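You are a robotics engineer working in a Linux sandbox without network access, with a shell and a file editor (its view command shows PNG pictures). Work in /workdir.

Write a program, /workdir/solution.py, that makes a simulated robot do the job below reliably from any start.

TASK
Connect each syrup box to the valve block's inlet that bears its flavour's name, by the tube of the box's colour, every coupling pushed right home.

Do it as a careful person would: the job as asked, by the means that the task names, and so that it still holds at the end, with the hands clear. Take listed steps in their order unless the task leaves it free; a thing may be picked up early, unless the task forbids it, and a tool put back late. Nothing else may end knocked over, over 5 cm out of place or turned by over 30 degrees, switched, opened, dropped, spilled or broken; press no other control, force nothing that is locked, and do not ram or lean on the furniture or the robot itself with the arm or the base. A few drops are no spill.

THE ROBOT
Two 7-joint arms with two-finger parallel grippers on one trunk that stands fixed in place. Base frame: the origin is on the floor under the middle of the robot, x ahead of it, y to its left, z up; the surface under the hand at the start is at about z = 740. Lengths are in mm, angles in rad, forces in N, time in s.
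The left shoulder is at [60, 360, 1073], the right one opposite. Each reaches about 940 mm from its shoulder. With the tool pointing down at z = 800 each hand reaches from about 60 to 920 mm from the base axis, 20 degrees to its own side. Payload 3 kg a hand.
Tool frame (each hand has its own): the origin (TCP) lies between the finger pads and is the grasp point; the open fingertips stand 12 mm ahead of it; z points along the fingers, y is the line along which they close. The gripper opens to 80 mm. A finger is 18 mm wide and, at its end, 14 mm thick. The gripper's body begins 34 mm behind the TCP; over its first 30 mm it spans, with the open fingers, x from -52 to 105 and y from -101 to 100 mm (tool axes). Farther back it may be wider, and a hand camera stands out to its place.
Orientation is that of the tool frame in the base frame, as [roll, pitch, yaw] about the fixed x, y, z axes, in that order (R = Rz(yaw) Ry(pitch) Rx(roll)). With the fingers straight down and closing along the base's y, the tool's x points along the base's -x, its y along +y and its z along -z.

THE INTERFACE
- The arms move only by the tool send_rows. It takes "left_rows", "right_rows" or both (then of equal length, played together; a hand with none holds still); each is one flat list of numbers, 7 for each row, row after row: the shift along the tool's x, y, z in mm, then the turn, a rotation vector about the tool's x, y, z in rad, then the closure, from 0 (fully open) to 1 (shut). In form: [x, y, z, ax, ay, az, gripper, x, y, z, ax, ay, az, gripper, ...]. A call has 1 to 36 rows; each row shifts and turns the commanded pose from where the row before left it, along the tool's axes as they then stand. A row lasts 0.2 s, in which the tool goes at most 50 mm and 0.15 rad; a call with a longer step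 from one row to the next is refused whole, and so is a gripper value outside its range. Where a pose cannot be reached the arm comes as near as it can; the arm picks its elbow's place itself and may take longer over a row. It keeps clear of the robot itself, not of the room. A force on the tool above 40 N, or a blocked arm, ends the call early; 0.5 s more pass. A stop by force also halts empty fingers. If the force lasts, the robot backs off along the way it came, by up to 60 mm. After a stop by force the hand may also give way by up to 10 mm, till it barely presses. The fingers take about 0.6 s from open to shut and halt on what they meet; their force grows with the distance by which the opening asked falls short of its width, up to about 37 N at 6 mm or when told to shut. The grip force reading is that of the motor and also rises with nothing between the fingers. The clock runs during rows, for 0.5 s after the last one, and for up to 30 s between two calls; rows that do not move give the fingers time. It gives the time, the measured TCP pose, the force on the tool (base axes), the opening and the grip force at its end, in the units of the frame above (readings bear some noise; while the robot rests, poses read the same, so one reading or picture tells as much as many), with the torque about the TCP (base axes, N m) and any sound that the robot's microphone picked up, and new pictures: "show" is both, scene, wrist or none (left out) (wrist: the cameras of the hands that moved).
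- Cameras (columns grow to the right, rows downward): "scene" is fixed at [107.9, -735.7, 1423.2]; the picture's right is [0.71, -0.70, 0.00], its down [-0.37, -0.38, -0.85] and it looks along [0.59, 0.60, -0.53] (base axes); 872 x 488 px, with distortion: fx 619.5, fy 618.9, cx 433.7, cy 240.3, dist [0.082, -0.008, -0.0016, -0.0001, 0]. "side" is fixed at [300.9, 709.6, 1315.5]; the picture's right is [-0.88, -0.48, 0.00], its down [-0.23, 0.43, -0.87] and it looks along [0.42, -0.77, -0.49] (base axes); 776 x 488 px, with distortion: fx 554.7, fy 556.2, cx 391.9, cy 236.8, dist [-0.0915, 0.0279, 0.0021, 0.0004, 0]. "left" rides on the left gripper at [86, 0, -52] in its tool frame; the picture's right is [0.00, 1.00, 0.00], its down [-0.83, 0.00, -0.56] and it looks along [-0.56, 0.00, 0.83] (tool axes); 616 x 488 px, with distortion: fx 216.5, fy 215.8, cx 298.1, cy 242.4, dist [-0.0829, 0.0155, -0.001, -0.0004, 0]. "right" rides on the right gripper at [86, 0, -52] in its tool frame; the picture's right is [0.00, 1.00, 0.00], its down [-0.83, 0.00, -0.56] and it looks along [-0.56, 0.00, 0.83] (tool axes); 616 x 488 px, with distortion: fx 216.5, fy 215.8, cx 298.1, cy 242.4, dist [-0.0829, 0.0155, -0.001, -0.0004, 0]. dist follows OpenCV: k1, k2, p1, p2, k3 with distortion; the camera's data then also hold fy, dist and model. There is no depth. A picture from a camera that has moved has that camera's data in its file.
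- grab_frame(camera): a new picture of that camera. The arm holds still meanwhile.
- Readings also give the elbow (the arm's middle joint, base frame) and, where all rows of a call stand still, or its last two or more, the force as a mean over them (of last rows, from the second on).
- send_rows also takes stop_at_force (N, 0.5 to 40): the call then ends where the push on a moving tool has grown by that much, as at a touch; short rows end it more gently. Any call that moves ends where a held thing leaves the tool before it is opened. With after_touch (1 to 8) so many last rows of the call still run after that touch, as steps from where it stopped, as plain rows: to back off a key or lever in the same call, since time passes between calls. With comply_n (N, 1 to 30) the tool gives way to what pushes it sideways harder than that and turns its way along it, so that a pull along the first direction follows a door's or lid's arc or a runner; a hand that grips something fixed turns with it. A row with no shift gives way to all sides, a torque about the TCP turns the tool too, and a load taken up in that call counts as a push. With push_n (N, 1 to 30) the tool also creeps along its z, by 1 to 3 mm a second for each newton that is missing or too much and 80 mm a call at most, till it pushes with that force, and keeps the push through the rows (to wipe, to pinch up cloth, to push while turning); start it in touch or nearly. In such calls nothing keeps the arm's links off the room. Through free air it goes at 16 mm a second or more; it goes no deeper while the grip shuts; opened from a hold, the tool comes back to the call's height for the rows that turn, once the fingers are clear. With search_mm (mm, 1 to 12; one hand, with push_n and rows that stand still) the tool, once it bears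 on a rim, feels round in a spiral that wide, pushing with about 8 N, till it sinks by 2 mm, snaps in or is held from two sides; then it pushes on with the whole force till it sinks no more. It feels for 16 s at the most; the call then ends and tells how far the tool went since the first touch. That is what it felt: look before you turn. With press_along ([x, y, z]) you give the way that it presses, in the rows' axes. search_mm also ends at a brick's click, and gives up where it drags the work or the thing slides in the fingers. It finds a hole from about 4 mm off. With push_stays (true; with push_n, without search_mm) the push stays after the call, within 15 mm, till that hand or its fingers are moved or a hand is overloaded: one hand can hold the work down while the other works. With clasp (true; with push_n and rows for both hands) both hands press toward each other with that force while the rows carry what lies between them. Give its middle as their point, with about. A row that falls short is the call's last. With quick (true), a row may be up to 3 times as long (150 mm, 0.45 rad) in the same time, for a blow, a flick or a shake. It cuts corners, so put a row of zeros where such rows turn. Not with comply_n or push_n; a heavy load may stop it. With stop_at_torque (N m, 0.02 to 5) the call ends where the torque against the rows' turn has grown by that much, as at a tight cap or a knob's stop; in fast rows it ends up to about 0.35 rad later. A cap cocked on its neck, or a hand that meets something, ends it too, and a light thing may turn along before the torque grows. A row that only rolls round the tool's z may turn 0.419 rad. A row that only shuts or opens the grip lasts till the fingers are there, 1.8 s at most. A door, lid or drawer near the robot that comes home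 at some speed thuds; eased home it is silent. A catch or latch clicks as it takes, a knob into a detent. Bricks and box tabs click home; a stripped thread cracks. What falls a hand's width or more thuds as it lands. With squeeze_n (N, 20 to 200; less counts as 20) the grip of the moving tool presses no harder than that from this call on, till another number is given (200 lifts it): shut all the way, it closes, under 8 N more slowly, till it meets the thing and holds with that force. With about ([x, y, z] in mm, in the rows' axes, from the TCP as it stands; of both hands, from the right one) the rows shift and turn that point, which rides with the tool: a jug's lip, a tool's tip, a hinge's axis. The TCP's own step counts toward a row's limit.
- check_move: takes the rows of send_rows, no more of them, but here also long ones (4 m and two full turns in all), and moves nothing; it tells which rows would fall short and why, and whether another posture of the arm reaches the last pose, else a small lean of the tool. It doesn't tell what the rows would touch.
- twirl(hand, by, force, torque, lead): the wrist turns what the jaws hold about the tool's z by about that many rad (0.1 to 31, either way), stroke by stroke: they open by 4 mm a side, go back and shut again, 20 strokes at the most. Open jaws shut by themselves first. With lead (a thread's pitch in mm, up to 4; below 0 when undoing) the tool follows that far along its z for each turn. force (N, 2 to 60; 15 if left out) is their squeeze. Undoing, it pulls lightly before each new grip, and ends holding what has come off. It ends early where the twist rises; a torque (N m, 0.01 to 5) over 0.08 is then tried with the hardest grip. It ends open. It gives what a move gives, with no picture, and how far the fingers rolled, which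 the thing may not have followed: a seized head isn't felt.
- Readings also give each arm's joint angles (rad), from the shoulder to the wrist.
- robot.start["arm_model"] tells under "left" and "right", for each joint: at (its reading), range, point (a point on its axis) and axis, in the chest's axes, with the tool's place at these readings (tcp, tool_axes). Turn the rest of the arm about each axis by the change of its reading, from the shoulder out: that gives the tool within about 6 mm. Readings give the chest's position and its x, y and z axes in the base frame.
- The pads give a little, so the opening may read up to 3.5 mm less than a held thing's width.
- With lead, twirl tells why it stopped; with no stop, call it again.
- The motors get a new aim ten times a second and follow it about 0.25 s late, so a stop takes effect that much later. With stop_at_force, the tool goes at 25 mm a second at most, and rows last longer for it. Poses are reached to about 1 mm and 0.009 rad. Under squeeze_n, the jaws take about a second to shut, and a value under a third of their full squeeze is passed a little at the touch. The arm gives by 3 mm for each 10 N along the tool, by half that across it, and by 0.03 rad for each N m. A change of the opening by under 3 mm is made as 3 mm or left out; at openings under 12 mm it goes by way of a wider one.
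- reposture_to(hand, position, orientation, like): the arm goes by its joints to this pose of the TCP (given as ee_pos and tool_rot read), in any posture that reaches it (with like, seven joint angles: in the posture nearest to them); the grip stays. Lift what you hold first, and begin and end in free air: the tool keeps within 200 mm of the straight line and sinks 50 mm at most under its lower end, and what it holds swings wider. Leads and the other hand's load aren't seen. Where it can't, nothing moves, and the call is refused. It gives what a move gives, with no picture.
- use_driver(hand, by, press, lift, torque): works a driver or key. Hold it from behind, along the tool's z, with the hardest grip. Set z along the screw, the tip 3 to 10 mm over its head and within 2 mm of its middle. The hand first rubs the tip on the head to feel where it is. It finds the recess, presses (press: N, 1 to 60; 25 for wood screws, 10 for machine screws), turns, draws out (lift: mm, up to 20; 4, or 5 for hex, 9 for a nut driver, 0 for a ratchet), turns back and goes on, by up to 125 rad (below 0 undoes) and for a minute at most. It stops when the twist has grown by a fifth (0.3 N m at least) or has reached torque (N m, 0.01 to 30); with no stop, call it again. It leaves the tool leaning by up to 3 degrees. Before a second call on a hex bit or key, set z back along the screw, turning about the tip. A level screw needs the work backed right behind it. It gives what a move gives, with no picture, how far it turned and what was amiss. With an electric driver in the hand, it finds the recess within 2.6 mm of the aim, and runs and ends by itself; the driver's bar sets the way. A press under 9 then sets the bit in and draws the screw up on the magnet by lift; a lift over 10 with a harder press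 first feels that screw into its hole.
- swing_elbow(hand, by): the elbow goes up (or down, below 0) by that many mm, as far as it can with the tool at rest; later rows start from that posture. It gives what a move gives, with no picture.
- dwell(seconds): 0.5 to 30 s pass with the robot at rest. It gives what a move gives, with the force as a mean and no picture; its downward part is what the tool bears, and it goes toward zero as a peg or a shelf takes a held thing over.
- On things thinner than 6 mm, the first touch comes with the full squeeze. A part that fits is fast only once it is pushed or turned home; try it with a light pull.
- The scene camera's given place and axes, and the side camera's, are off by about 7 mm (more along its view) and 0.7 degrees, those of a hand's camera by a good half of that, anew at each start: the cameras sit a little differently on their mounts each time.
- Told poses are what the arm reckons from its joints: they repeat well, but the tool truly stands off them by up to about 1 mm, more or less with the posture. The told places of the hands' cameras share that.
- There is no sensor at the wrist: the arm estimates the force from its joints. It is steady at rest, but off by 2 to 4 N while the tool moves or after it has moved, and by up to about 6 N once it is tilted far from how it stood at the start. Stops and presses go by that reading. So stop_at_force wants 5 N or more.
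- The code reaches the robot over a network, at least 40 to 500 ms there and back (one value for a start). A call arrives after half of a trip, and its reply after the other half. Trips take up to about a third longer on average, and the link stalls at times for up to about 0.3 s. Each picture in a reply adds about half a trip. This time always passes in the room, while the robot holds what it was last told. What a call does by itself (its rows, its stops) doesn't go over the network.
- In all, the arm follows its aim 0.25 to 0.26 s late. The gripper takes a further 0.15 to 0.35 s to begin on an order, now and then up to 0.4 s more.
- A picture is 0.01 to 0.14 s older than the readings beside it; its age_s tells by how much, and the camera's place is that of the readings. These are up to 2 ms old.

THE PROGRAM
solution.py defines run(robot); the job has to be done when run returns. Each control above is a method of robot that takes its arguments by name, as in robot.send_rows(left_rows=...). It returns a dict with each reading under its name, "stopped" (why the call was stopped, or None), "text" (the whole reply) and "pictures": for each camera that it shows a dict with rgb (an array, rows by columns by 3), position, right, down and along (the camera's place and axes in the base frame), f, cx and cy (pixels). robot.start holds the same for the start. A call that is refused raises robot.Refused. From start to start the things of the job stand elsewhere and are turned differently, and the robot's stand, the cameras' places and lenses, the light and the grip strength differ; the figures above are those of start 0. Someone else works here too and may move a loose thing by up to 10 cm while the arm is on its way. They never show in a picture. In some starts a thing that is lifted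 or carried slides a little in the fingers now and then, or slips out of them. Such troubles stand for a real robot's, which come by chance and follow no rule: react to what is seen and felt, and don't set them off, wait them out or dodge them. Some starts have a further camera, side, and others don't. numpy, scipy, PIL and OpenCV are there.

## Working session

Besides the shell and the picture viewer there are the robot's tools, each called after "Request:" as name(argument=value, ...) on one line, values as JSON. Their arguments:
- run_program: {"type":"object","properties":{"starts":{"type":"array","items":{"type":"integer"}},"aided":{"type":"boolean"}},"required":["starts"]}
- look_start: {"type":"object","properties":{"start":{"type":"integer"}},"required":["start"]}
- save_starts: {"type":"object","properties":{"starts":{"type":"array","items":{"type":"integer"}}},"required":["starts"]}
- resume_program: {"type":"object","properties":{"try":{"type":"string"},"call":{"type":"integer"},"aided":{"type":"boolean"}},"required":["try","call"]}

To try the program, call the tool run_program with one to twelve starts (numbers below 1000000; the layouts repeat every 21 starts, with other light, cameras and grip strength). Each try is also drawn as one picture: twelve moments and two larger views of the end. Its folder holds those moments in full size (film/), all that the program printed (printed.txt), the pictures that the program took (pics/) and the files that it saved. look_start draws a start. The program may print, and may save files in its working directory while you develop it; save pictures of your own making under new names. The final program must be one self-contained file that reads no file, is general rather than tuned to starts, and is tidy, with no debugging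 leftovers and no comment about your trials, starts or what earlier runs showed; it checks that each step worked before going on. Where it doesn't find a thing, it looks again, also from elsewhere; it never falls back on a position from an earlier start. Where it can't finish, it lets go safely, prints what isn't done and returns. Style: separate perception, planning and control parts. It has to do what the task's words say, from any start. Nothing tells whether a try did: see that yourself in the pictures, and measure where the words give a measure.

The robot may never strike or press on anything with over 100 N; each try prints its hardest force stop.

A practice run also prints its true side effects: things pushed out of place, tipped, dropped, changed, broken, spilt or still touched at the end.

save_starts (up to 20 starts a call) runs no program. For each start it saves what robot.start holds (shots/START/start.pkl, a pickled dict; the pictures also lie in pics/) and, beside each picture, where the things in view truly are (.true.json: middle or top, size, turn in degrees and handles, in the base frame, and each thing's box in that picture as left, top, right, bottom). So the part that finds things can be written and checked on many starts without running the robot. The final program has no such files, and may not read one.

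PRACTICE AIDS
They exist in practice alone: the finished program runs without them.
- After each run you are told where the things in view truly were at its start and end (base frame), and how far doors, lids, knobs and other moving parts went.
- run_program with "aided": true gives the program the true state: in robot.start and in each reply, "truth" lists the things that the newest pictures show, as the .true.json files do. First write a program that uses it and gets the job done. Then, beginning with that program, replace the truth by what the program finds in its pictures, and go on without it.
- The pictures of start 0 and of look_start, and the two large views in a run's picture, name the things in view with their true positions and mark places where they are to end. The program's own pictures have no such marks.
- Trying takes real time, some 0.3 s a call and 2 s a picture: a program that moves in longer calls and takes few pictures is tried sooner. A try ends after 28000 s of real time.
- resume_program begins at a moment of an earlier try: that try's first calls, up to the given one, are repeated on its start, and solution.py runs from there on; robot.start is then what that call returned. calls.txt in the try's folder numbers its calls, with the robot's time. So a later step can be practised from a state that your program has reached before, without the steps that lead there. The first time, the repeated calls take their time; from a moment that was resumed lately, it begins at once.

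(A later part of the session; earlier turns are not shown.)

```bash
cd /workdir; cat src/a_head.py src/b_view.py src/c_ports.py src/d_labels.py
```

```text
"""Connects each syrup box to the valve inlet of its flavour by the tube of its colour.

Parts: geometry and the model of the things, perception, planning, control, and the job itself.
Lengths are in mm, angles in rad, forces in N, all in the base frame unless said otherwise.
"""
from dataclasses import dataclass, field
from itertools import product

import cv2
import numpy as np
from scipy import ndimage
from scipy.optimize import least_squares, linear_sum_assignment
from scipy.spatial.transform import Rotation

# ---------------------------------------------------------------------------------------------
# Geometry, and the model of the things
# ---------------------------------------------------------------------------------------------

rad = np.radians
UP = np.array([0.0, 0.0, 1.0])
SIDE = {"left": 1, "right": -1}
CAMERA_PLACE = np.array([86.0, 0.0, -52.0])   # in the tool frame

ROUGH_TABLE_Z = 740.0
PORT_HEIGHT = 52.0                      # a port's axis over the table
RING_RADIUS, INLET_RADIUS = 18.0, 14.5  # a box port's coloured ring, an inlet's dark disc
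INLET_PITCH = 42.0
BOX_WIDTH, BOX_DEPTH, BOX_HEIGHT = 105.0, 170.0, 200.0
BLOCK_MARGIN, BLOCK_DEPTH, BLOCK_HEIGHT = 28.0, 130.0, 156.0
NOSE, BODY, RELIEF = 16.0, 30.0, 8.0    # a coupling's parts, from its tip back
BODY_RADIUS, RELIEF_RADIUS, TUBE_RADIUS = 8.4, 4.8, 3.3
TUBE_LENGTH = 495.0


def unit(v):
    return np.asarray(v, float) / np.linalg.norm(v)


def level(heading):
    """The level unit vector of a heading."""
    return np.array([np.cos(heading), np.sin(heading), 0.0])


def across(heading):
    """The level unit vector to the left of a heading."""
    return np.array([-np.sin(heading), np.cos(heading), 0.0])


def heading_of(v):
    return float(np.arctan2(v[1], v[0]))


def wrap(angle):
    return (angle + np.pi) % (2 * np.pi) - np.pi


def tool_axes(heading, tilt):
    """Fingers down, leaning by tilt toward heading, closing across it, the camera behind."""
    z = np.sin(tilt) * level(heading) - np.cos(tilt) * UP
    y = across(heading)
    return np.column_stack([np.cross(y, z), y, z])


# ---------------------------------------------------------------------------------------------
# Perception: cameras
# ---------------------------------------------------------------------------------------------

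class View:
    """A hand camera's picture. Its told pose is corrected by the mount error of that camera."""

    def __init__(self, picture, hand, mounts, opening=0.0):
        self.hand, self.mounts, self.opening = hand, mounts, opening
        self.rgb = np.asarray(picture["rgb"], np.float32)
        u, _, vt = np.linalg.svd(np.column_stack([picture[k] for k in ("right", "down", "along")]))
        self.told = np.asarray(picture["position"], float), u @ vt
        self.focal = np.array([picture["f"], picture.get("fy", picture["f"])], float)
        self.centre = np.array([picture["cx"], picture["cy"]], float)
        self.dist = np.asarray(picture.get("dist", np.zeros(5)), float)

    def pose(self, mount=None):
        mount = self.mounts[self.hand] if mount is None else mount
        position, axes = self.told
        return position + axes @ mount[:3], axes @ cv2.Rodrigues(mount[3:])[0]

    def _normalised(self, points, mount=None):
        position, axes = self.pose(mount)
        local = (np.asarray(points, float) - position) @ axes
        depth = np.maximum(local[..., 2], 1e-3)
        return np.clip(local[..., 0] / depth, -3, 3), np.clip(local[..., 1] / depth, -3, 3)

    def project(self, points, mount=None):
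        x, y = self._normalised(points, mount)
        k1, k2, p1, p2, k3 = self.dist
        r = x * x + y * y
        gain = 1 + r * (k1 + r * (k2 + r * k3))
        bent = np.stack([x * gain + 2 * p1 * x * y + p2 * (r + 2 * x * x),
                         y * gain + p1 * (r + 2 * y * y) + 2 * p2 * x * y], -1)
        return bent * self.focal + self.centre

    def sees(self, points):
        """Which points lie in the picture and are not hidden by the hand's own body or fingers."""
        x, y = self._normalised(points)
        u, v = np.moveaxis(self.project(points), -1, 0)
        height, width = self.rgb.shape[:2]
        inside = (u > 1) & (u < width - 2) & (v > 1) & (v < height - 2) & (x * x + y * y < 4.5)
        aside = np.abs(x) - self.opening / 200 * (1 + 0.8 * np.maximum(y - 0.3, 0))
        finger = (y > 0.24) & (aside > -0.07) & (aside < 0.17 + 0.62 * np.maximum(y - 0.36, 0))
        return inside & (y < 0.72) & ~finger

    def sample(self, points, image=None):
        """The picture's values (or those of an image of its size) at points in space."""
        image = self.rgb if image is None else image
        uv = self.project(points).astype(np.float32)
        flat = uv.reshape(-1, 2)
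        padded = np.resize(flat, (-(-len(flat) // 1024), 1024, 2))
        values = cv2.remap(image, padded, None, cv2.INTER_LINEAR, borderMode=cv2.BORDER_REPLICATE)
        return values.reshape((-1,) + image.shape[2:])[:len(flat)].reshape(uv.shape[:-1] + image.shape[2:])

    def distance(self, point):
        return float(np.linalg.norm(self.pose()[0] - point))


def grey(rgb):
    return np.log(rgb.mean(-1) + 8.0)


def face_grid(origin, heading, rightward, upward):
    """Points on an upright face that is looked at along heading, as rows from the top down."""
    return (origin - np.asarray(rightward)[None, :, None] * across(heading)
            + np.asarray(upward)[::-1, None, None] * UP)


# ---------------------------------------------------------------------------------------------
# Perception: the ports of the boxes and of the valve block
# ---------------------------------------------------------------------------------------------

@dataclass(eq=False)
class Port:
    centre: np.ndarray          # the middle of the hole, on the face
    on_box: bool
    heading: float = 0.0        # the way in which a coupling goes in
    plugged: bool = False

    @property
    def way_in(self):
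        return level(self.heading)


def circle(radii, count, heading=0.0):
    """Offsets on an upright face, as an array of angles by radii by 3."""
    angles = np.arange(count) * 2 * np.pi / count
    spokes = np.cos(angles)[:, None] * across(heading) + np.sin(angles)[:, None] * UP
    return spokes[:, None, :] * np.asarray(radii, float)[None, :, None]


def spot_discs(view, port_z, x_range, y_range):
    """Rough places of dark discs of a port's size, at a port's height, in one view."""
    xs, ys = np.arange(*x_range, 2.0), np.arange(*y_range, 2.0)
    grid = np.stack([*np.meshgrid(xs, ys, indexing="ij"), np.full((len(xs), len(ys)), port_z)], -1)
    points = grid[:, :, None, None, :] + circle([8.0, 10.5, 20.5], 12)
    shades = view.sample(points, grey(view.rgb))
    contrast = np.sort(shades[..., 2] - shades[..., :2].max(-1), axis=-1)
    score = np.where(view.sees(points[..., 2, :]).all(-1), contrast[..., 1], 0.0)
    score = ndimage.gaussian_filter(score, 1.0)
    peaks = (score == ndimage.maximum_filter(score, (21, 13))) & (score > 0.06)
    return list(grid[peaks])


def fit_disc(view, guess, heading, on_box):
    """The pixel of a port's middle, from the outline of its ring or disc; None if not there."""
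    radius = RING_RADIUS if on_box else INLET_RADIUS
    count, centre = 48, np.array(guess, float)
    angles = np.arange(count) * 2 * np.pi / count
    model = np.column_stack([np.cos(angles), np.sin(angles), np.ones(count),
                             np.cos(2 * angles), np.sin(2 * angles)])
    for reach in (5.0, 4.0, 3.0, 3.0):
        radii = radius + np.arange(-reach, reach + 0.1, 0.25)
        points = centre + circle(radii, count, heading)
        shades = np.log(view.sample(points) + 8.0)
        slope = ndimage.gaussian_filter1d(shades, 2.5, axis=1, order=1, mode="nearest")
        slope = slope[np.arange(count), :, shades.min(1).argmin(-1)] if on_box else slope.mean(-1)
        best = slope.argmax(1)
        near = np.abs(np.arange(len(radii)) - best[:, None]) <= 4
        weight = np.maximum(slope - 0.5 * slope.max(1, keepdims=True), 0) * near + 1e-12
        edge = (weight * radii).sum(1) / weight.sum(1)
        usable = view.sees(points[:, -1]) & (slope.max(1) > 0.004)
        if usable.mean() < 0.8:
            return None
        trust = usable.astype(float)
        for _ in range(5):
            fit = np.linalg.lstsq(model * trust[:, None], edge * trust, rcond=None)[0]
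            miss = edge - model @ fit
            trust = usable / np.sqrt(1 + (miss / 0.4) ** 2)
        centre = centre + fit[0] * across(heading) + fit[1] * UP
    round_enough = (usable & (np.abs(miss) < 0.6)).mean() > 0.72 and np.hypot(*fit[3:]) < 2.5
    if not round_enough or abs(fit[2] - radius) > 0.14 * radius or np.hypot(*fit[:2]) > 0.5:
        return None
    return view.project(centre), centre


def is_ringed(view, centre):
    """Whether a disc is more coloured toward its rim, as a box's port is."""
    inner, rim = np.log(np.median(view.sample(centre + circle([8.5, 15.3], 24)), axis=0) + 8.0)
    return np.ptp(rim - inner) > 0.35


def find_ports(views, port_z):
    """Rough ports from all views, from left to right."""
    groups = []
    for view in views:
        eye = view.pose()[0]
        for spot in spot_discs(view, port_z, (eye[0] + 100, eye[0] + 350), (eye[1] - 250, eye[1] + 250)):
            on_box = bool(is_ringed(view, spot))
            found = fit_disc(view, spot, 0.0, on_box)
            if found is None:
                continue
            place = eye + (found[1] - eye) * (port_z - eye[2]) / (found[1][2] - eye[2])
            for kind, places in groups:
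                if kind == on_box and (np.abs(places[0] - place)[:2] < (35, 40 if on_box else 20)).all():
                    places.append(place)
                    break
            else:
                groups.append((on_box, [place]))
    ports = [Port(np.median(places, axis=0), kind) for kind, places in groups]
    return sorted(ports, key=lambda port: -port.centre[1])


def sightings(views, port):
    """The (view, pixel) pairs in which a port is found near where it is expected."""
    pairs = []
    for view in views:
        if unit(port.centre - view.pose()[0]) @ port.way_in > 0.45 and view.distance(port.centre) < 400:
            found = fit_disc(view, port.centre, port.heading, port.on_box)
            if found is not None:
                pairs.append((view, found[0]))
    return pairs


def settle_ports(views, ports):
    """The ports that three views or more show, each of them once, from left to right."""
    kept = []
    for count, port in sorted(((len(sightings(views, port)), port) for port in ports), key=lambda pair: -pair[0]):
        if count > 2 and all(np.linalg.norm(port.centre - other.centre) > 30 for other in kept):
            kept.append(port)
    return sorted(kept, key=lambda port: -port.centre[1])


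def calibrate(views, ports, mounts):
    """Adjusts the cameras' mount errors and the ports' places together. Gives the pixel error.

    The unknowns are six for each mount, three for each port, and three for each view's own shift.
    """
    hands = sorted(mounts)
    seen = [(view, pixel, np.r_[6 * hands.index(view.hand) + np.arange(6), 12 + 3 * i + np.arange(3),
                                12 + 3 * (len(ports) + views.index(view)) + np.arange(3)])
            for i, port in enumerate(ports) for view, pixel in sightings(views, port)]
    expected = np.r_[np.zeros(12), np.ravel([port.centre for port in ports]), np.zeros(3 * len(views))]
    spread = np.r_[[4, 4, 4, 0.008, 0.008, 0.008] * 2, [30] * 3 * len(ports), [0.35] * 3 * len(views)]
    heights = np.eye(len(expected))[14:12 + 3 * len(ports):3]
    evenness = (heights - heights.mean(0)) / 0.3
    x = np.r_[np.ravel([mounts[hand] for hand in hands]), expected[12:]]
    for tolerance in (20.0, 4.0, 1.5, 0.8, 0.5, 0.4, 0.4):
        rows, misses, errors = [np.diag(1 / spread), evenness], [(x - expected) / spread, evenness @ x], []
        for view, pixel, index in seen:
            nudges = 1e-3 * spread[index]
            trials = np.array([view.project(t[6:9] - t[9:], t[:6]) for t in [x[index], *(x[index] + np.diag(nudges))]])
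            errors.append(np.linalg.norm(trials[0] - pixel))
            weight = 5.0 / np.sqrt(1 + (errors[-1] / tolerance) ** 4)
            rows.append(np.zeros((2, len(x))))
            rows[-1][:, index] = weight * (trials[1:] - trials[0]).T / nudges
            misses.append(weight * (trials[0] - pixel))
        x = x - spread * np.linalg.lstsq(np.vstack(rows) * spread, np.concatenate(misses), rcond=None)[0]
    for i, hand in enumerate(hands):
        mounts[hand] = x[6 * i:6 * i + 6]
    for i, port in enumerate(ports):
        port.centre = x[12 + 3 * i:15 + 3 * i]
    return float(np.median(errors)) if errors else np.inf


def triangulate(pairs, guess):
    """The point that fits (view, pixel) pairs, and its largest miss in pixels."""
    fit = least_squares(lambda point: np.concatenate([view.project(point) - pixel for view, pixel in pairs]), guess)
    return fit.x, float(np.abs(fit.fun).max())


def facing_views(views, port, least):
    return [view for view in views if view.distance(port.centre) < 380
            and unit(port.centre - view.pose()[0]) @ port.way_in > least]


def face_heading(views, port):
    """The heading of a box's front: the one at which its print looks alike from all views."""
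    views = facing_views(views, port, 0.4)
    shades = [grey(view.rgb) for view in views]

    def likeness(heading, step):
        grid = face_grid(port.centre, heading, np.arange(-48.0, 49, step), np.arange(20.0, 144, step))
        prints = np.array([view.sample(grid, shade) for view, shade in zip(views, shades)])
        prints = ndimage.gaussian_filter(prints, (0, 1, 1)) - ndimage.gaussian_filter(prints, (0, 4, 4))
        masks = np.array([ndimage.minimum_filter(view.sees(grid), 7).ravel() for view in views], float)
        prints = prints.reshape(masks.shape) * masks
        power = prints ** 2 @ masks.T
        return np.triu(masks @ masks.T * (prints @ prints.T) / np.sqrt(power * power.T + 1e-9), 1).sum()

    best = port.heading
    for span, turn, step in ((44, 4.0, 2.0), (3, 0.5, 1.0)):
        best = max(best + rad(np.arange(-span, span + 0.1, turn)), key=lambda heading: likeness(heading, step))
    return float(best)


def line_up(inlets):
    """Gives the inlets the heading of the face in which they stand side by side."""
    places = np.array([inlet.centre for inlet in inlets])
    slope = np.polyfit(places[:, 1], places[:, 0], 1)[0]
    for inlet in inlets:
        inlet.heading = -float(np.arctan(slope))

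# ---------------------------------------------------------------------------------------------
# Perception: colours, names and the table's edges
# ---------------------------------------------------------------------------------------------

def chroma(rgb):
    """Colour without brightness, as a complex number whose angle is the hue."""
    red, green, blue = np.moveaxis(np.log(rgb + 12.0), -1, 0)
    return (red - green) / np.sqrt(2) + 1j * (red + green - 2 * blue) / np.sqrt(6)


def box_colour(views, port):
    """The colour of the ring round a box's port, against the box's white."""
    nearest = sorted((view for view, _ in sightings(views, port)), key=lambda view: view.distance(port.centre))
    ring, white = np.mean([chroma(np.median(view.sample(port.centre + circle([15.3, 22.0], 24, port.heading)), axis=0))
                           for view in nearest[:3]], axis=0)
    return ring - white


def name_image(view, port):
    """The name over a port, cut to its ink and brought to one size, and its width over its height."""
    half, low, high = (46.0, 83.5, 115.5) if port.on_box else (20.5, 19.0, 41.0)
    grid = face_grid(port.centre, port.heading, np.linspace(-half, half, 200), np.linspace(low, high, 80))
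    if not view.sees(grid).all():
        return None
    ink = view.sample(grid, grey(view.rgb))
    ink = np.abs(ink - np.median(np.r_[ink[:3], ink[-3:]]))
    ink = np.clip(ink / np.percentile(ink, 92), 0, 1)
    rows = np.flatnonzero(ink.mean(1) > 0.55 * np.percentile(ink.mean(1), 75))
    columns = np.flatnonzero(ink[rows[0]:rows[-1] + 1].max(0) > 0.6)
    if len(columns) < 40:
        return None
    word = cv2.resize(ink[rows[0]:rows[-1] + 1, columns[0]:columns[-1] + 1], (96, 32), interpolation=cv2.INTER_AREA)
    shape = (np.ptp(columns) * 2 * half / 200) / (np.ptp(rows) * (high - low) / 80)
    return cv2.GaussianBlur(word, (0, 0), 1.8 if port.on_box else 0.8), shape


def match_names(views, boxes, inlets):
    """For each box the inlet with its name, and by how much that beats the next best pairing."""
    def images(port):
        nearest = sorted(facing_views(views, port, 0.7), key=lambda view: view.distance(port.centre))
        return [image for image in (name_image(view, port) for view in nearest) if image is not None][:4]

    def likeness(on_box, on_inlet):
        overlap = cv2.matchTemplate(on_box[0], on_inlet[0][2:-2, 3:-3], cv2.TM_CCOEFF_NORMED).max()
        return overlap - 0.5 * abs(np.log(on_box[1] / on_inlet[1]))

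    inlet_images = [images(inlet) for inlet in inlets]
    table = np.array([[max((likeness(a, b) for a in box_images for b in candidates), default=0.0)
                       for candidates in inlet_images] for box_images in map(images, boxes)])
    rows, columns = linear_sum_assignment(table, maximize=True)
    rivals = []
    for row, column in zip(rows, columns):
        barred = table.copy()
        barred[row, column] = -10
        rivals.append(barred[linear_sum_assignment(barred, maximize=True)].sum())
    return [inlets[column] for column in columns], table[rows, columns].sum() - max(rivals)


def find_edge(views, start, outward, span, sweep):
    """How far from start the table ends: the first long straight step in colour that the views agree on."""
    steps = np.arange(*span, 2.0)
    grid = start + steps[:, None, None] * outward + np.linspace(*sweep, 40)[:, None] * np.cross(UP, outward)
    strengths = []
    for view in views:
        shades = np.log(view.sample(grid) + 12.0)
        jump = np.linalg.norm(np.median(np.roll(shades, 3, 0) - np.roll(shades, -3, 0), axis=1), axis=-1)
        usable = ndimage.minimum_filter1d(view.sees(grid).mean(1) > 0.7, 7, mode="constant")
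        strengths.append(np.where(usable, jump, np.nan))
    strength = np.array([np.median(column[~np.isnan(column)]) if (~np.isnan(column)).sum() > 1 else 0.0
                         for column in np.transpose(strengths)])
    if strength.max() < 0.12:
        return None
    first = np.argmax(strength > max(0.12, 0.45 * strength.max()))
    return float(steps[first + strength[first:first + 6].argmax()])
```

```bash
cd /workdir; cat src/e_tubes.py src/f_scene.py
```

```text
# ---------------------------------------------------------------------------------------------
# Perception: tubes and couplings
# ---------------------------------------------------------------------------------------------

PLAN_STEP = 1.5


@dataclass(eq=False)
class Coupling:
    colour: int                 # the index of the box whose colour it has
    centre: np.ndarray          # the middle of its body
    heading: float              # the way its nose points
    pitch: float = 0.0
    misfit: float = 0.0

    @property
    def axis(self):
        return np.cos(self.pitch) * level(self.heading) + np.sin(self.pitch) * UP

    def at(self, ahead):
        """Points on the axis, so far ahead of the body's middle."""
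        return self.centre + np.multiply.outer(ahead, self.axis)


def median_colour(colour, window):
    real, imaginary = (cv2.medianBlur(np.clip(part * 100 + 128.5, 0, 255).astype(np.uint8), int(window) | 1)
                       for part in (colour.real, colour.imag))
    return real / 100 - 1.28 + 1j * (imaginary / 100 - 1.28)


def tint(view, palette, table_z):
    """Gives the view a channel for each colour: how fully a pixel has it, against its surroundings."""
    colour = chroma(cv2.GaussianBlur(view.rgb, (0, 0), 0.7))
    scale = view.focal[0] / max(view.pose()[0][2] - table_z, 110.0)
    ground = median_colour(colour, 120 * scale)
    ground = median_colour(np.where(np.abs(colour - ground) > 0.3, ground, colour), 45 * scale)
    share = (colour - ground)[..., None] / palette
    off_hue = np.abs(np.angle(share))
    own = (off_hue == off_hue.min(-1, keepdims=True)) & (off_hue < 0.7)
    view.tints = []
    for amount in np.moveaxis((share.real * own).astype(np.float32), -1, 0):
        peak = np.maximum(cv2.dilate(amount, np.ones((7, 7))), 0.75)
        filled = cv2.morphologyEx(amount, cv2.MORPH_CLOSE, cv2.getStructuringElement(cv2.MORPH_ELLIPSE, (7, 7)))
        view.tints.append(np.clip((filled / peak - 0.22) / 0.52, 0, 1))
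    return view


def occupied(views, points, colours, strict):
    """Which points hold a tube of one of the colours, by all views that see them.

    Unless strict, a view that shows another tube there counts as blocked, not as a denial.
    """
    seen = np.array([view.sees(points) for view in views])
    tints = np.array([[view.sample(points, channel) > 0.4 for channel in view.tints] for view in views])
    shown = tints[:, colours] & seen[:, None]
    denied = ~(tints[:, colours] if strict else tints.any(1, keepdims=True)) & seen[:, None]
    return (shown.any(0) & ~denied.any(0)).any(0) & (seen.sum(0) > 1)


def coupling_answer(plan, heading):
    """How much each place of a colour's plan view looks like a coupling with that heading."""
    x, y = np.meshgrid(*[np.arange(-39.0, 40.0, PLAN_STEP)] * 2, indexing="ij")
    ahead, left = x * np.cos(heading) + y * np.sin(heading), y * np.cos(heading) - x * np.sin(heading)

    def mean(back, front, low, high):
        zone = (ahead > back) & (ahead < front) & (left > low) & (left < high)
        return cv2.filter2D(plan, -1, (zone / zone.sum()).astype(np.float32), borderType=cv2.BORDER_CONSTANT)

    body = np.minimum(mean(-13, 13, 4.0, 7.5), mean(-13, 13, -7.5, -4.0))
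    flanks = mean(-22, 22, 12, 16) + mean(-22, 22, -16, -12)
    return 0.85 * body + 0.15 * mean(-38, -17, -2.5, 2.5) - 0.4 * flanks - 0.35 * mean(22, 38, -4, 4)


def spot_couplings(views, colour, grid, clear):
    """Rough couplings of a colour on a level grid of points, the likeliest first."""
    seen = np.array([view.sees(grid) for view in views])
    values = np.array([view.sample(grid, view.tints[colour]) for view in views])
    plan = ((values * seen).sum(0) / np.maximum(seen.sum(0), 2) * clear).astype(np.float32)
    headings = rad(np.arange(-180, 180, 15))
    answers = np.array([coupling_answer(plan, heading) for heading in headings])
    best = answers.max(0)
    peaks = np.argwhere((best == ndimage.maximum_filter(best, 25)) & (best > 0.45))
    peaks = sorted(peaks, key=lambda peak: -best[tuple(peak)])[:4]
    return [Coupling(colour, grid[i, j], headings[answers[:, i, j].argmax()]) for i, j in peaks]


COLOURED_PARTS = ((-BODY / 2, BODY / 2, BODY_RADIUS), (-BODY / 2 - RELIEF, 0.0, RELIEF_RADIUS),
                  (-BODY / 2 - RELIEF - 25, 0.0, TUBE_RADIUS))


def outline_distance(view, coupling, pixels, parts=COLOURED_PARTS):
    """How far pixels lie outside round parts (back, front, radius) of a coupling in a view."""
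    axis, side = coupling.axis, across(coupling.heading)
    angles = np.arange(16) * np.pi / 8
    spokes = np.cos(angles)[:, None] * side + np.sin(angles)[:, None] * np.cross(axis, side)
    ends = view.project(coupling.at(np.array([-10.0, 10.0])))
    turns = heading_of(ends[1] - ends[0]) + angles
    normals = np.array([np.cos(turns), np.sin(turns)])
    along, nearest = pixels @ normals, np.inf
    for back, front, radius in parts:
        rims = coupling.at(np.array([back, front]))[:, None] + radius * spokes
        nearest = np.minimum(nearest, (along - (view.project(rims).reshape(-1, 2) @ normals).max(0)).max(1))
    return nearest


def coupling_patch(view, coupling):
    """The pixels round a coupling that nothing else covers, and how fully they have its colour."""
    scale = view.focal[0] / ((coupling.centre - view.pose()[0]) @ view.pose()[1][:, 2])
    middle, reach, stride = view.project(coupling.at(-4.0)), int(45 * scale), max(int(scale / 1.2), 1)
    height, width = view.rgb.shape[:2]
    u, v = np.meshgrid(*[np.arange(max(int(m) - reach, 0), min(int(m) + reach, size), stride)
                         for m, size in zip(middle, (width, height))])
    pixels = np.column_stack([u.ravel(), v.ravel()])
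    pixels = pixels[outline_distance(view, coupling, pixels, COLOURED_PARTS[:2]) < 3 + 3 * scale]
    if (view.pose()[0] - coupling.at(BODY / 2)) @ coupling.axis > 0.25 * view.distance(coupling.centre):
        front = ((BODY / 2, BODY / 2 + NOSE, BODY_RADIUS + 1),)
        pixels = pixels[outline_distance(view, coupling, pixels, front) > -1.5 * scale]
    tints = np.array([channel[pixels[:, 1], pixels[:, 0]] for channel in view.tints])
    free = np.delete(tints, coupling.colour, 0).max(0) < 0.3
    return pixels[free].astype(float), tints[coupling.colour][free]


def fit_coupling(views, guess):
    """The pose in which a coupling's outline fits all views; None if there is none."""
    coupling = guess
    for _ in range(3):
        corners = coupling.at(np.array([-26.0, 0.0, 20.0]))[:, None] + np.outer([-10, 10], across(coupling.heading))
        patches = [(view, *coupling_patch(view, coupling)) for view in views if view.sees(corners).all()]
        patches = [patch for patch in patches if len(patch[1]) > 100]
        if len(patches) < 2:
            return None

        def misses(x):
            trial = Coupling(guess.colour, x[:3], x[3], x[4])
            parts = [0.5 - 0.5 * np.tanh((outline_distance(view, trial, pixels) - x[5]) / 1.3) - values
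                     for view, pixels, values in patches]
            return np.concatenate(parts + [[x[4] / 0.1, x[5] / 1.0]])

        start = np.array([*coupling.centre, coupling.heading, coupling.pitch, 0.0])
        fit = least_squares(misses, start, x_scale=[1, 1, 1, 0.05, 0.05, 0.5], max_nfev=12, xtol=1e-5, ftol=1e-4)
        moved = np.linalg.norm(fit.x[:3] - coupling.centre)
        coupling = Coupling(guess.colour, fit.x[:3], wrap(fit.x[3]), fit.x[4], float(np.sqrt(np.mean(fit.fun ** 2))))
        if moved < 1.0:
            break
    return coupling

# ---------------------------------------------------------------------------------------------
# Planning: what is known of the work place, and the room that the hand needs in it
# ---------------------------------------------------------------------------------------------

def block_of_points(xs, ys, zs, step=14.0):
    axes = [np.linspace(*span, int(np.ptp(span) / step) + 2) for span in (xs, ys, zs)]
    return np.stack(np.meshgrid(*axes), -1).reshape(-1, 3)


HAND = np.concatenate([block_of_points((-9, 9), (-28, 28), (-34, 12)),          # fingers
                       block_of_points((-33, 33), (-102, 102), (-110, -34)),    # body
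                       block_of_points((-52, -33), (-40, 40), (-110, -46)),     # plug on its far side
                       block_of_points((33, 108), (-40, 40), (-100, -46)),      # camera
                       block_of_points((-52, 52), (-52, 52), (-290, -110), 30)])


@dataclass(eq=False)
class Tube:
    colour: int
    box: Port
    inlet: Port
    ends: list = field(default_factory=list)    # where its loose couplings were seen or left

    @property
    def side(self):
        """1 where its box is to the left of its inlet, -1 where to the right."""
        return 1 if self.box.centre[1] > self.inlet.centre[1] else -1

    @property
    def open_ports(self):
        return [port for port in (self.box, self.inlet) if not port.plugged]


@dataclass
class Scene:
    boxes: list
    inlets: list
    table_z: float
    edges: tuple = None         # the table's front x, left y and right y
    palette: np.ndarray = None
    tubes: list = None

    @property
    def middle(self):
        return np.mean([inlet.centre for inlet in self.inlets], axis=0)

    @property
    def face_x(self):
        return min(port.centre[0] for port in self.boxes + self.inlets)

    def solids(self):
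        """Boxes, block and plugged couplings as (front middle, heading, depth, width, bottom, top)."""
        span = np.linalg.norm(self.inlets[0].centre - self.inlets[-1].centre)
        solids = [(box.centre, box.heading, BOX_DEPTH, BOX_WIDTH, -PORT_HEIGHT, BOX_HEIGHT - PORT_HEIGHT)
                  for box in self.boxes]
        solids.append((self.middle, self.inlets[0].heading, BLOCK_DEPTH, span + 2 * BLOCK_MARGIN,
                       -PORT_HEIGHT, BLOCK_HEIGHT - PORT_HEIGHT))
        return solids + [(port.centre - 44 * port.way_in, port.heading, 44.0, 26.0, -PORT_HEIGHT, 12.0)
                         for port in self.boxes + self.inlets if port.plugged]

    def clearance(self, points):
        """How far each point is from the nearest solid; below 0 inside one."""
        nearest = np.inf
        for front, heading, depth, width, bottom, top in self.solids():
            local = (points - front) @ np.column_stack([level(heading), across(heading), UP])
            outside = np.abs(local - [depth / 2, 0, (bottom + top) / 2]) - [depth / 2, width / 2, (top - bottom) / 2]
            nearest = np.minimum(nearest, np.linalg.norm(np.maximum(outside, 0), axis=-1)
                                 + np.minimum(outside.max(-1), 0))
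        return nearest

    def room(self, pose):
        """How far the hand is from the nearest solid in a pose."""
        return float(self.clearance(pose[0] + HAND @ pose[1].T).min())

    def inside_edges(self, points):
        """How far points are from the table's nearest edge."""
        front, left, right = self.edges
        return np.minimum(points[..., 0] - front, np.minimum(left - points[..., 1], points[..., 1] - right))

    def plan_grid(self, y_range, height, step=PLAN_STEP):
        xs, ys = np.arange(self.edges[0] - 90, self.face_x + 60, step), np.arange(*y_range, step)
        return np.stack([*np.meshgrid(xs, ys, indexing="ij"), np.full((len(xs), len(ys)), self.table_z + height)], -1)


def between(start, goal, step=40.0, turn=0.12):
    """Poses on the straight way from one pose to another, without the first."""
    spin = Rotation.from_matrix(start[1].T @ goal[1]).as_rotvec()
    count = int(max(1, np.ceil(np.linalg.norm(goal[0] - start[0]) / step), np.ceil(np.linalg.norm(spin) / turn)))
    return [(start[0] + share * (goal[0] - start[0]), start[1] @ Rotation.from_rotvec(share * spin).as_matrix())
            for share in np.arange(1, count + 1) / count]


def raised(pose, height):
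    """The pose, straight above itself at no less than a height."""
    return np.array([*pose[0][:2], max(pose[0][2], height)]), pose[1]


def shifted(pose, shift):
    return pose[0] + shift, pose[1]


def route(scene, start, goal, height=95.0):
    """Way points from one pose to another: over the tubes, clear of the solids, turning by way of heading 0."""
    first, last = (raised(pose, scene.table_z + height) for pose in (start, goal))
    headings = [heading_of(pose[1][:, 1]) - np.pi / 2 for pose in (start, goal)]
    least = min(8.0, scene.room(start) - 1, scene.room(goal) - 1)
    for back in (np.inf, -70.0, -120.0, -170.0, -220.0):
        near, far = ((np.array([min(pose[0][0], scene.face_x + back), *pose[0][1:]]), pose[1]) for pose in (first, last))
        halfway = [((near[0] + far[0]) / 2, tool_axes(np.mean(wrap(np.array(headings))), rad(15)))]
        way = [first, near] + halfway * bool(np.ptp(wrap(np.array(headings))) > 2.6) + [far, last, goal]
        if all(scene.room(pose) > least for a, b in zip([start] + way, way) for pose in between(a, b, 25.0)):
            break
    return way


def look_pose(eye, target):
    """The tool's pose that has its camera at eye, looking toward the row with target in the picture."""
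    tilt = np.clip(np.arctan2(target[0] - eye[0], eye[2] - target[2]) - rad(31), rad(-10), rad(35))
    axes = tool_axes(0.0, tilt)
    return np.asarray(eye, float) - axes @ CAMERA_PLACE, axes


def first_looks(side):
    """Poses over the height of the boxes from which to find the row."""
    return [(np.array([670.0, side * y, ROUGH_TABLE_Z + 235]), tool_axes(0.0, rad(28))) for y in (340, 100)]


def survey_looks(ports, side):
    """Poses for one hand that face its half of the row, varied enough to calibrate its camera."""
    middle = np.median([port.centre for port in ports if not port.on_box] or [ports[0].centre], axis=0)
    outer = max(side * (port.centre[1] - middle[1]) for port in ports)
    x, z = min(port.centre[0] for port in ports), middle[2]
    looks = ((35, 0, 95, 20, 80), (15, 40, 125, 100, 100), (-10, 0, 95, 60, 180), (30, 0, 105, outer / 2, 130),
             (0, 75, 165, outer - 130, 70), (-10, 0, 95, outer - 60, 180), (30, -30, 110, outer - 40, 100),
             (30, 0, 100, outer + 15, 140))
    return [(np.array([x - back, side * max(side * middle[1] + out, -20), z + up]), tool_axes(side * rad(turn), rad(tilt)))
            for tilt, turn, back, out, up in looks]


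def close_looks(scene, point):
    """Three poses that see a point on the table from places in a triangle."""
    x = min(point[0] - 20, scene.face_x - 150)
    eyes = ((x, point[1] + 65, 195), (x - 95, point[1], 165), (x, point[1] - 65, 195))
    return [look_pose(np.array(eye) + scene.table_z * UP, point) for eye in eyes]


def read_scene(views, port_z, mounts):
    """The scene that the views show; None unless every box has its inlet beyond doubt."""
    ports = find_ports(views, port_z)
    for _ in range(2):
        if len(ports) < 4:
            return None
        calibrate(views, ports, mounts)
        ports = settle_ports(views, ports)
        boxes, inlets = ([port for port in ports if port.on_box == kind] for kind in (True, False))
        if len(boxes) != len(inlets) or len(inlets) < 2:
            return None
        line_up(inlets)
        for box in boxes:
            box.heading = face_heading(views, box)
    error = calibrate(views, ports, mounts)
    scene = Scene(boxes, inlets, np.mean([port.centre[2] for port in ports]) - PORT_HEIGHT)
    partners, margin = match_names(views, boxes, inlets)
    foot = scene.middle - PORT_HEIGHT * UP
    reaches = [find_edge(views, foot, -level(0.0), (120, 450), (-300, 300)),
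               find_edge(views, foot, across(0.0), (boxes[0].centre[1] - foot[1] + 60, 900), (30, 200)),
               find_edge(views, foot, -across(0.0), (foot[1] - boxes[-1].centre[1] + 60, 900), (-200, -30))]
    if error > 0.2 or margin < 0.15 or None in reaches:
        return None
    scene.edges = foot[0] - reaches[0], foot[1] + reaches[1], foot[1] - reaches[2]
    scene.palette = np.array([box_colour(views, box) for box in boxes])
    scene.tubes = [Tube(colour, box, inlet) for colour, (box, inlet) in enumerate(zip(boxes, partners))]
    return scene


def loose_couplings(scene, views, colour, y_range):
    """The couplings of a colour that are not plugged in, the best fitting first."""
    found = []
    for height in (8.0, 30.0, -20.0, -55.0):
        grid = scene.plan_grid(y_range, height)
        shaped = [view for view in views if view.pose()[0][2] > scene.table_z + 110]
        for guess in spot_couplings(shaped, colour, grid, scene.clearance(grid + (8.0 - height) * UP) > 0):
            nearest = sorted((view for view in shaped if view.sees(guess.centre)), key=lambda view: view.distance(guess.centre))
            coupling = fit_coupling(nearest[:4], guess)
            if (coupling and coupling.misfit < 0.21
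                    and all(np.linalg.norm(coupling.centre - port.centre) > 30 for port in scene.boxes + scene.inlets)
                    and all(np.linalg.norm(coupling.centre - other.centre) > 14 for other in found)):
                found.append(rested(scene, coupling))
        if found:
            break
    return sorted(found, key=lambda coupling: coupling.misfit)


def rested(scene, coupling):
    """A coupling found about at the table's height lies flat on it."""
    if coupling.centre[2] < scene.table_z + 10.0 and scene.inside_edges(coupling.centre) > 0:
        coupling.centre[2], coupling.pitch = scene.table_z + 8.0, 0.0
    return coupling
```

```bash
cd /workdir; cat src/g_grasps.py src/h_arm.py src/i_eyes.py
```

```text
# ---------------------------------------------------------------------------------------------
# Planning: how to get at a coupling
# ---------------------------------------------------------------------------------------------

PLUG_TILT = rad(30)
GRIP_BACK, GRIP_OVER = 11.0, 8.5    # the TCP behind the middle of the held body, and over its axis
GRIP_OPENING = 25.0


@dataclass
class Sight:
    """A coupling from close by, with what lies round it."""
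    coupling: Coupling
    views: list
    others: list

    def crowded(self, scene, points, strict=False):
        colours = [colour for colour in range(len(scene.palette)) if colour != self.coupling.colour]
        return occupied(self.views, points, colours, strict)

    def gap_to_couplings(self, points):
        """How far points are, seen from above, from the sides of the other couplings."""
        axes = np.array([other.at(np.arange(-19.0, 30.0, 6.0)) for other in self.others]).reshape(-1, 3)
        return np.linalg.norm(points[..., None, :2] - axes[:, :2], axis=-1).min(-1, initial=1e3) - BODY_RADIUS


def plug_grasp(coupling):
    """The grasp from which a coupling can be pushed home."""
    axes = tool_axes(coupling.heading, PLUG_TILT + coupling.pitch)
    return coupling.at(-GRIP_BACK) + GRIP_OVER * np.cross(coupling.axis, across(coupling.heading)), axes


def top_grasp(coupling, flipped, shallow):
    """A grasp from straight above; a shallow one keeps the fingertips over tubes that lie alongside."""
    return coupling.centre + (11.0 if shallow else 6.0) * UP, tool_axes(coupling.heading + np.pi * flipped, 0.0)


def footprint(coupling, ahead, aside, height=0.0):
    """Points round a coupling: a span along it, a span to its left, a height over its axis."""
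    local = block_of_points(ahead, aside, (height, height), 2.5)[::2]
    return coupling.centre + local @ np.array([level(coupling.heading), across(coupling.heading), UP])


def under_fingers(coupling, ahead, height=0.0):
    reach = GRIP_OPENING / 2 + 15
    return np.concatenate([footprint(coupling, ahead, aside, height) for aside in ((-reach, -9), (9, reach))])


def under_camera(coupling):
    return footprint(coupling, (-135, -90), (-32, 32))


def fingers_hindered(scene, sight, ahead):
    """Whether tubes lie where the fingers go, and whether higher things do."""
    coupling = sight.coupling
    low = sight.crowded(scene, under_fingers(coupling, ahead, -4.5)).sum() > 3
    high = any(sight.crowded(scene, under_fingers(coupling, ahead, height), strict=True).sum() > 5
               for height in (12.0, 22.0, 32.0))
    return low, high or sight.gap_to_couplings(under_fingers(coupling, ahead)).min() < 0


def can_grasp_to_plug(scene, sight):
    coupling = sight.coupling
    return (coupling.pitch < rad(3) and scene.room(plug_grasp(coupling)) > 3
            and not any(fingers_hindered(scene, sight, (-24, 8)))
            and sight.gap_to_couplings(under_camera(coupling)).min() > 0)


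def top_grasps(scene, sight):
    """The ways to take a coupling from above, as (flipped, shallow), the likeliest first."""
    low, high = fingers_hindered(scene, sight, (-11, 11))
    flips = sorted((False, True), key=lambda flipped: abs(wrap(sight.coupling.heading + np.pi * flipped)) + 0.6 * flipped)
    return [(flipped, low) for flipped in flips
            if not high and scene.room(top_grasp(sight.coupling, flipped, low)) > 3]


def free_places(scene, sight, side, allowed):
    """Where to lay a coupling so that it can be grasped to plug, the best first.

    side is the way along the row that its nose is to point; allowed says which centres will do.
    """
    start = sight.coupling
    grid = scene.plan_grid((start.centre[1] - 330, start.centre[1] + 330), TUBE_RADIUS, 3.0)
    gaps = 3.0 * ndimage.distance_transform_edt(~sight.crowded(scene, grid))

    def gap(points):
        index = np.clip(np.rint((points[:, :2] - grid[0, 0, :2]) / 3).astype(int), 0, np.array(gaps.shape) - 1)
        return gaps[index[:, 0], index[:, 1]].min()

    rated = []
    for centre in grid[::4, ::5].reshape(-1, 3) + (8.0 - TUBE_RADIUS) * UP:
        shift = centre - start.centre
        if scene.inside_edges(centre) < 35 or centre[0] > scene.face_x - 110 or not allowed(centre):
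            continue
        heading = side * np.pi / 2 - side * np.clip(shift[0] / 250, -0.3, 0.3)
        place = Coupling(start.colour, centre, heading)
        margin = min(gap(footprint(place, (-26, 26), (-28, 28))), sight.gap_to_couplings(under_camera(place)[::5]).min())
        cost = (0.6 * abs(shift[0]) + max(0.3 * side * shift[1], -2.0 * side * shift[1]) + 12 * max(16 - margin, 0)
                + 1.5 * max(70 - scene.inside_edges(centre), 0) + 25 * (gap(footprint(place, (-135, -30), (-6, 6))) < 5))
        rated.append((cost, len(rated), place))
    return (place for _, _, place in sorted(rated) if scene.room(plug_grasp(place)) > 14)


def rake_pose(point, tilt):
    """The shut fingers, leaning toward the row, with their lowest corner at a point."""
    axes = tool_axes(0.0, tilt)
    return point - axes @ np.array([9.0 * np.sign(tilt), 0.0, 12.0]), axes


def plan_rake(scene, sight, goal_x):
    """Where to hook a coupling's tube, at what tilt, and how far to draw it from the row; None if nowhere."""
    coupling = sight.coupling
    grid = scene.plan_grid((coupling.centre[1] - 240, coupling.centre[1] + 240), TUBE_RADIUS)
    own = occupied(sight.views, grid, [coupling.colour], strict=True) & (scene.clearance(grid) > 0)
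    rated = []
    for column in range(6, grid.shape[1] - 6, 5):
        behind = (coupling.centre - grid[0, column]) @ (np.sign(np.sin(coupling.heading)) * across(0.0))
        strip = own[:, column - 6:column + 7] & (np.abs(grid[:, column, :1] - coupling.centre[0]) < 15 + behind / 2)
        if behind < 38 or strip.any(0).mean() < 0.7:
            continue
        far_side = grid[np.flatnonzero(strip.any(1))[-1], column]
        for beyond, tilt in product((5.0, 1.5, -1.5), rad([10, 20, 26, 30, 33])):
            corner = np.array([far_side[0] + beyond, far_side[1], scene.table_z + 1.6])
            if scene.room(rake_pose(corner, tilt)) > 1.0:
                probe = Coupling(coupling.colour, corner + 1.7 * UP, 0.0)
                camera = footprint(probe, (-125, -80), (-32, 32))
                cost = (behind + 8 * (5 - beyond) + 60 * tilt
                        + 40 * sight.crowded(scene, footprint(probe, (-1, 6), (-14, 14))).any()
                        + 300 * (sight.gap_to_couplings(footprint(probe, (-8, 14), (-14, 14))).min() < 0)
                        + 200 * (tilt > rad(26) and sight.gap_to_couplings(camera).min() < 0)
                        + 80 * (tilt > rad(31) and sight.crowded(scene, camera).any()))
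                rated.append((cost, len(rated), corner, tilt, min(corner[0] - goal_x, 110.0)))
                break
    return min(rated)[2:] if rated else None


def end_grasp(coupling, heading, tilt, reach=0.0):
    """A grasp by the two end faces of the body, the fingertips lying over the nose and the relief.

    It needs no room beside the coupling. With reach, the fingertips' middle stays that far short of it.
    """
    axes = tool_axes(heading, tilt)
    return coupling.centre + axes @ np.array([reach, 0.0, -12.0 - 5.0]), axes

# ---------------------------------------------------------------------------------------------
# Control: one arm
# ---------------------------------------------------------------------------------------------

class Mishap(Exception):
    """A step did not work; the job looks again and goes on from what it finds."""


class Arm:
    def __init__(self, robot, hand, mounts):
        self.robot, self.hand, self.mounts = robot, hand, mounts
        self.side, self.reply, self.closure = SIDE[hand], robot.start, 1.0
        self.holding = None

    def reading(self, name):
        return np.asarray(self.reply[f"{self.hand}_{name}"], float)

    @property
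    def pose(self):
        return self.reading("ee_pos"), Rotation.from_euler("xyz", self.reading("tool_rot")).as_matrix()

    @property
    def force(self):
        return self.reading("ft_force")

    @property
    def width(self):
        return float(self.reading("gripper_width"))

    def rows(self, way, step, turn):
        rows, here = [], self.pose
        for goal in way:
            if np.linalg.norm(goal[0] - here[0]) < 0.01 and np.allclose(goal[1], here[1], atol=1e-4):
                continue
            for pose in between(here, goal, step, turn):
                rows.append([*here[1].T @ (pose[0] - here[0]),
                             *Rotation.from_matrix(here[1].T @ pose[1]).as_rotvec(), self.closure])
                here = pose
        return rows

    def send(self, rows, show="none", **options):
        """Plays rows, in as many calls as they need. Gives why they were stopped, or None."""
        for first in range(0, len(rows), 36):
            flat = [float(value) for row in rows[first:first + 36] for value in row]
            self.reply = self.robot.send_rows(**{f"{self.hand}_rows": flat}, **options,
                                              show=show if first + 36 >= len(rows) else "none")
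            if self.reply["stopped"]:
                break
        return self.reply["stopped"]

    def still(self, count):
        return [[0.0] * 6 + [self.closure]] * count

    def move(self, way, step=40.0, turn=0.12, rest=0, **options):
        return self.send(self.rows(way, step, turn) + self.still(rest) or self.still(1), **options)

    def travel(self, way, step=40.0, turn=0.12, **options):
        """A move through free air, which has to end where it should with what it holds."""
        stopped = self.move(way, step, turn, **options)
        if self.holding is not None and self.width < 10:
            raise Mishap("the coupling slipped out of the fingers")
        if stopped:
            raise Mishap(f"the {self.hand} arm was stopped: {stopped}")
        if np.linalg.norm(self.pose[0] - way[-1][0]) > 25:
            raise Mishap(f"the {self.hand} arm fell short")

    def settle(self, pose, tolerance=0.4):
        for _ in range(3):
            if np.linalg.norm(self.pose[0] - pose[0]) > tolerance or not np.allclose(self.pose[1], pose[1], atol=0.004):
                self.travel([pose], rest=1)

    def reaches(self, way):
        rows = self.rows(way, 2000.0, 1.5)
        reply = self.robot.check_move(**{f"{self.hand}_rows": [float(value) for row in rows for value in row]})
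        return "short" not in reply["text"]

    def set_opening(self, opening):
        self.closure = 1 - opening / 80
        self.send(self.still(1))

    def view(self):
        picture = self.reply["pictures"].get(self.hand) or self.robot.grab_frame(camera=self.hand)["pictures"][self.hand]
        return View(picture, self.hand, self.mounts, self.width)

    def look(self, way, step=45.0):
        self.travel(way, step, 0.14, rest=1, show="wrist")
        return self.view()

# ---------------------------------------------------------------------------------------------
# Control: moving about and looking
# ---------------------------------------------------------------------------------------------

class Crew:
    """Both arms, and what they have seen. One arm works at a time while the other is parked."""

    def __init__(self, robot):
        self.mounts = {hand: np.zeros(6) for hand in SIDE}
        self.arms = {side: Arm(robot, hand, self.mounts) for hand, side in SIDE.items()}
        self.scene = None

    def way_to(self, arm, pose, height=95.0):
        return route(self.scene, arm.pose, pose, height) if self.scene else [raised(arm.pose, pose[0][2]), pose]

    def park(self, arm):
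        pose = np.array([500.0, arm.side * 480.0, ROUGH_TABLE_Z + 340]), tool_axes(0.0, 0.0)
        if np.linalg.norm(arm.pose[0] - pose[0]) > 15:
            arm.closure = 1.0
            arm.travel(self.way_to(arm, pose, 230.0), 48.0, 0.14)

    def call_on(self, side):
        self.park(self.arms[-side])
        return self.arms[side]

    def look(self, arm, pose):
        return tint(arm.look(self.way_to(arm, pose)), self.scene.palette, self.scene.table_z)

    def survey(self):
        """Finds the boxes, the inlets and which belongs to which, and calibrates the hands' cameras."""
        port_z, views = ROUGH_TABLE_Z + PORT_HEIGHT, []
        for side in (-1, 1):
            arm = self.call_on(side)
            views += [arm.look([pose]) for pose in first_looks(side)]
        for offset in ((0, 0, 0), (-25, 30, 15), (-50, -30, -10)):
            ports = find_ports(views, port_z)
            for side in (1, -1):
                arm = self.call_on(side)
                poses = survey_looks(ports, side) if ports else first_looks(side)
                views += [arm.look([shifted(pose, offset)]) for pose in poses]
            self.scene = read_scene(views, port_z, self.mounts)
            if self.scene:
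                return self.note_ends([tint(view, self.scene.palette, self.scene.table_z) for view in views])
        raise Mishap("the boxes and their inlets were not made out")

    def note_ends(self, views):
        for tube in self.scene.tubes:
            tube.ends = loose_couplings(self.scene, views, tube.colour, self.scene.edges[:0:-1])[:len(tube.open_ports)]

    def scan(self):
        """Looks the whole table over for loose couplings."""
        views, (_, left, right) = [], self.scene.edges
        for side, edge in ((1, left), (-1, right)):
            arm = self.call_on(side)
            for i, y in enumerate(np.linspace(edge - side * 70, -side * 30, 5)):
                eye = np.array([self.scene.face_x - 170 - 100 * (i % 2), y, self.scene.table_z + 210])
                views.append(self.look(arm, look_pose(eye, [self.scene.face_x - 150, y, self.scene.table_z])))
        self.note_ends(views)

    def inspect(self, arm, end):
        """A close look at the coupling that was at or near a place; None if there is none."""
        for _ in range(2):
            poses = close_looks(self.scene, end.centre)
            poses = poses if arm.pose[0][1] > end.centre[1] else poses[::-1]
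            views = [self.look(arm, pose) for pose in poses]
            span = end.centre[1] + np.array([-230, 230])
            found = loose_couplings(self.scene, views, end.colour, span)
            if not found:
                return None
            coupling = min(found, key=lambda other: np.linalg.norm(other.centre - end.centre))
            if abs(coupling.centre[1] - end.centre[1]) < 70:
                break
            end = coupling
        grid = self.scene.plan_grid(span, 8.0)
        others = [other for colour in range(len(self.scene.palette))
                  for other in spot_couplings(views, colour, grid, self.scene.clearance(grid) > 0)
                  if np.linalg.norm(other.centre - coupling.centre) > 12 or colour != coupling.colour]
        return Sight(coupling, views, others)
```

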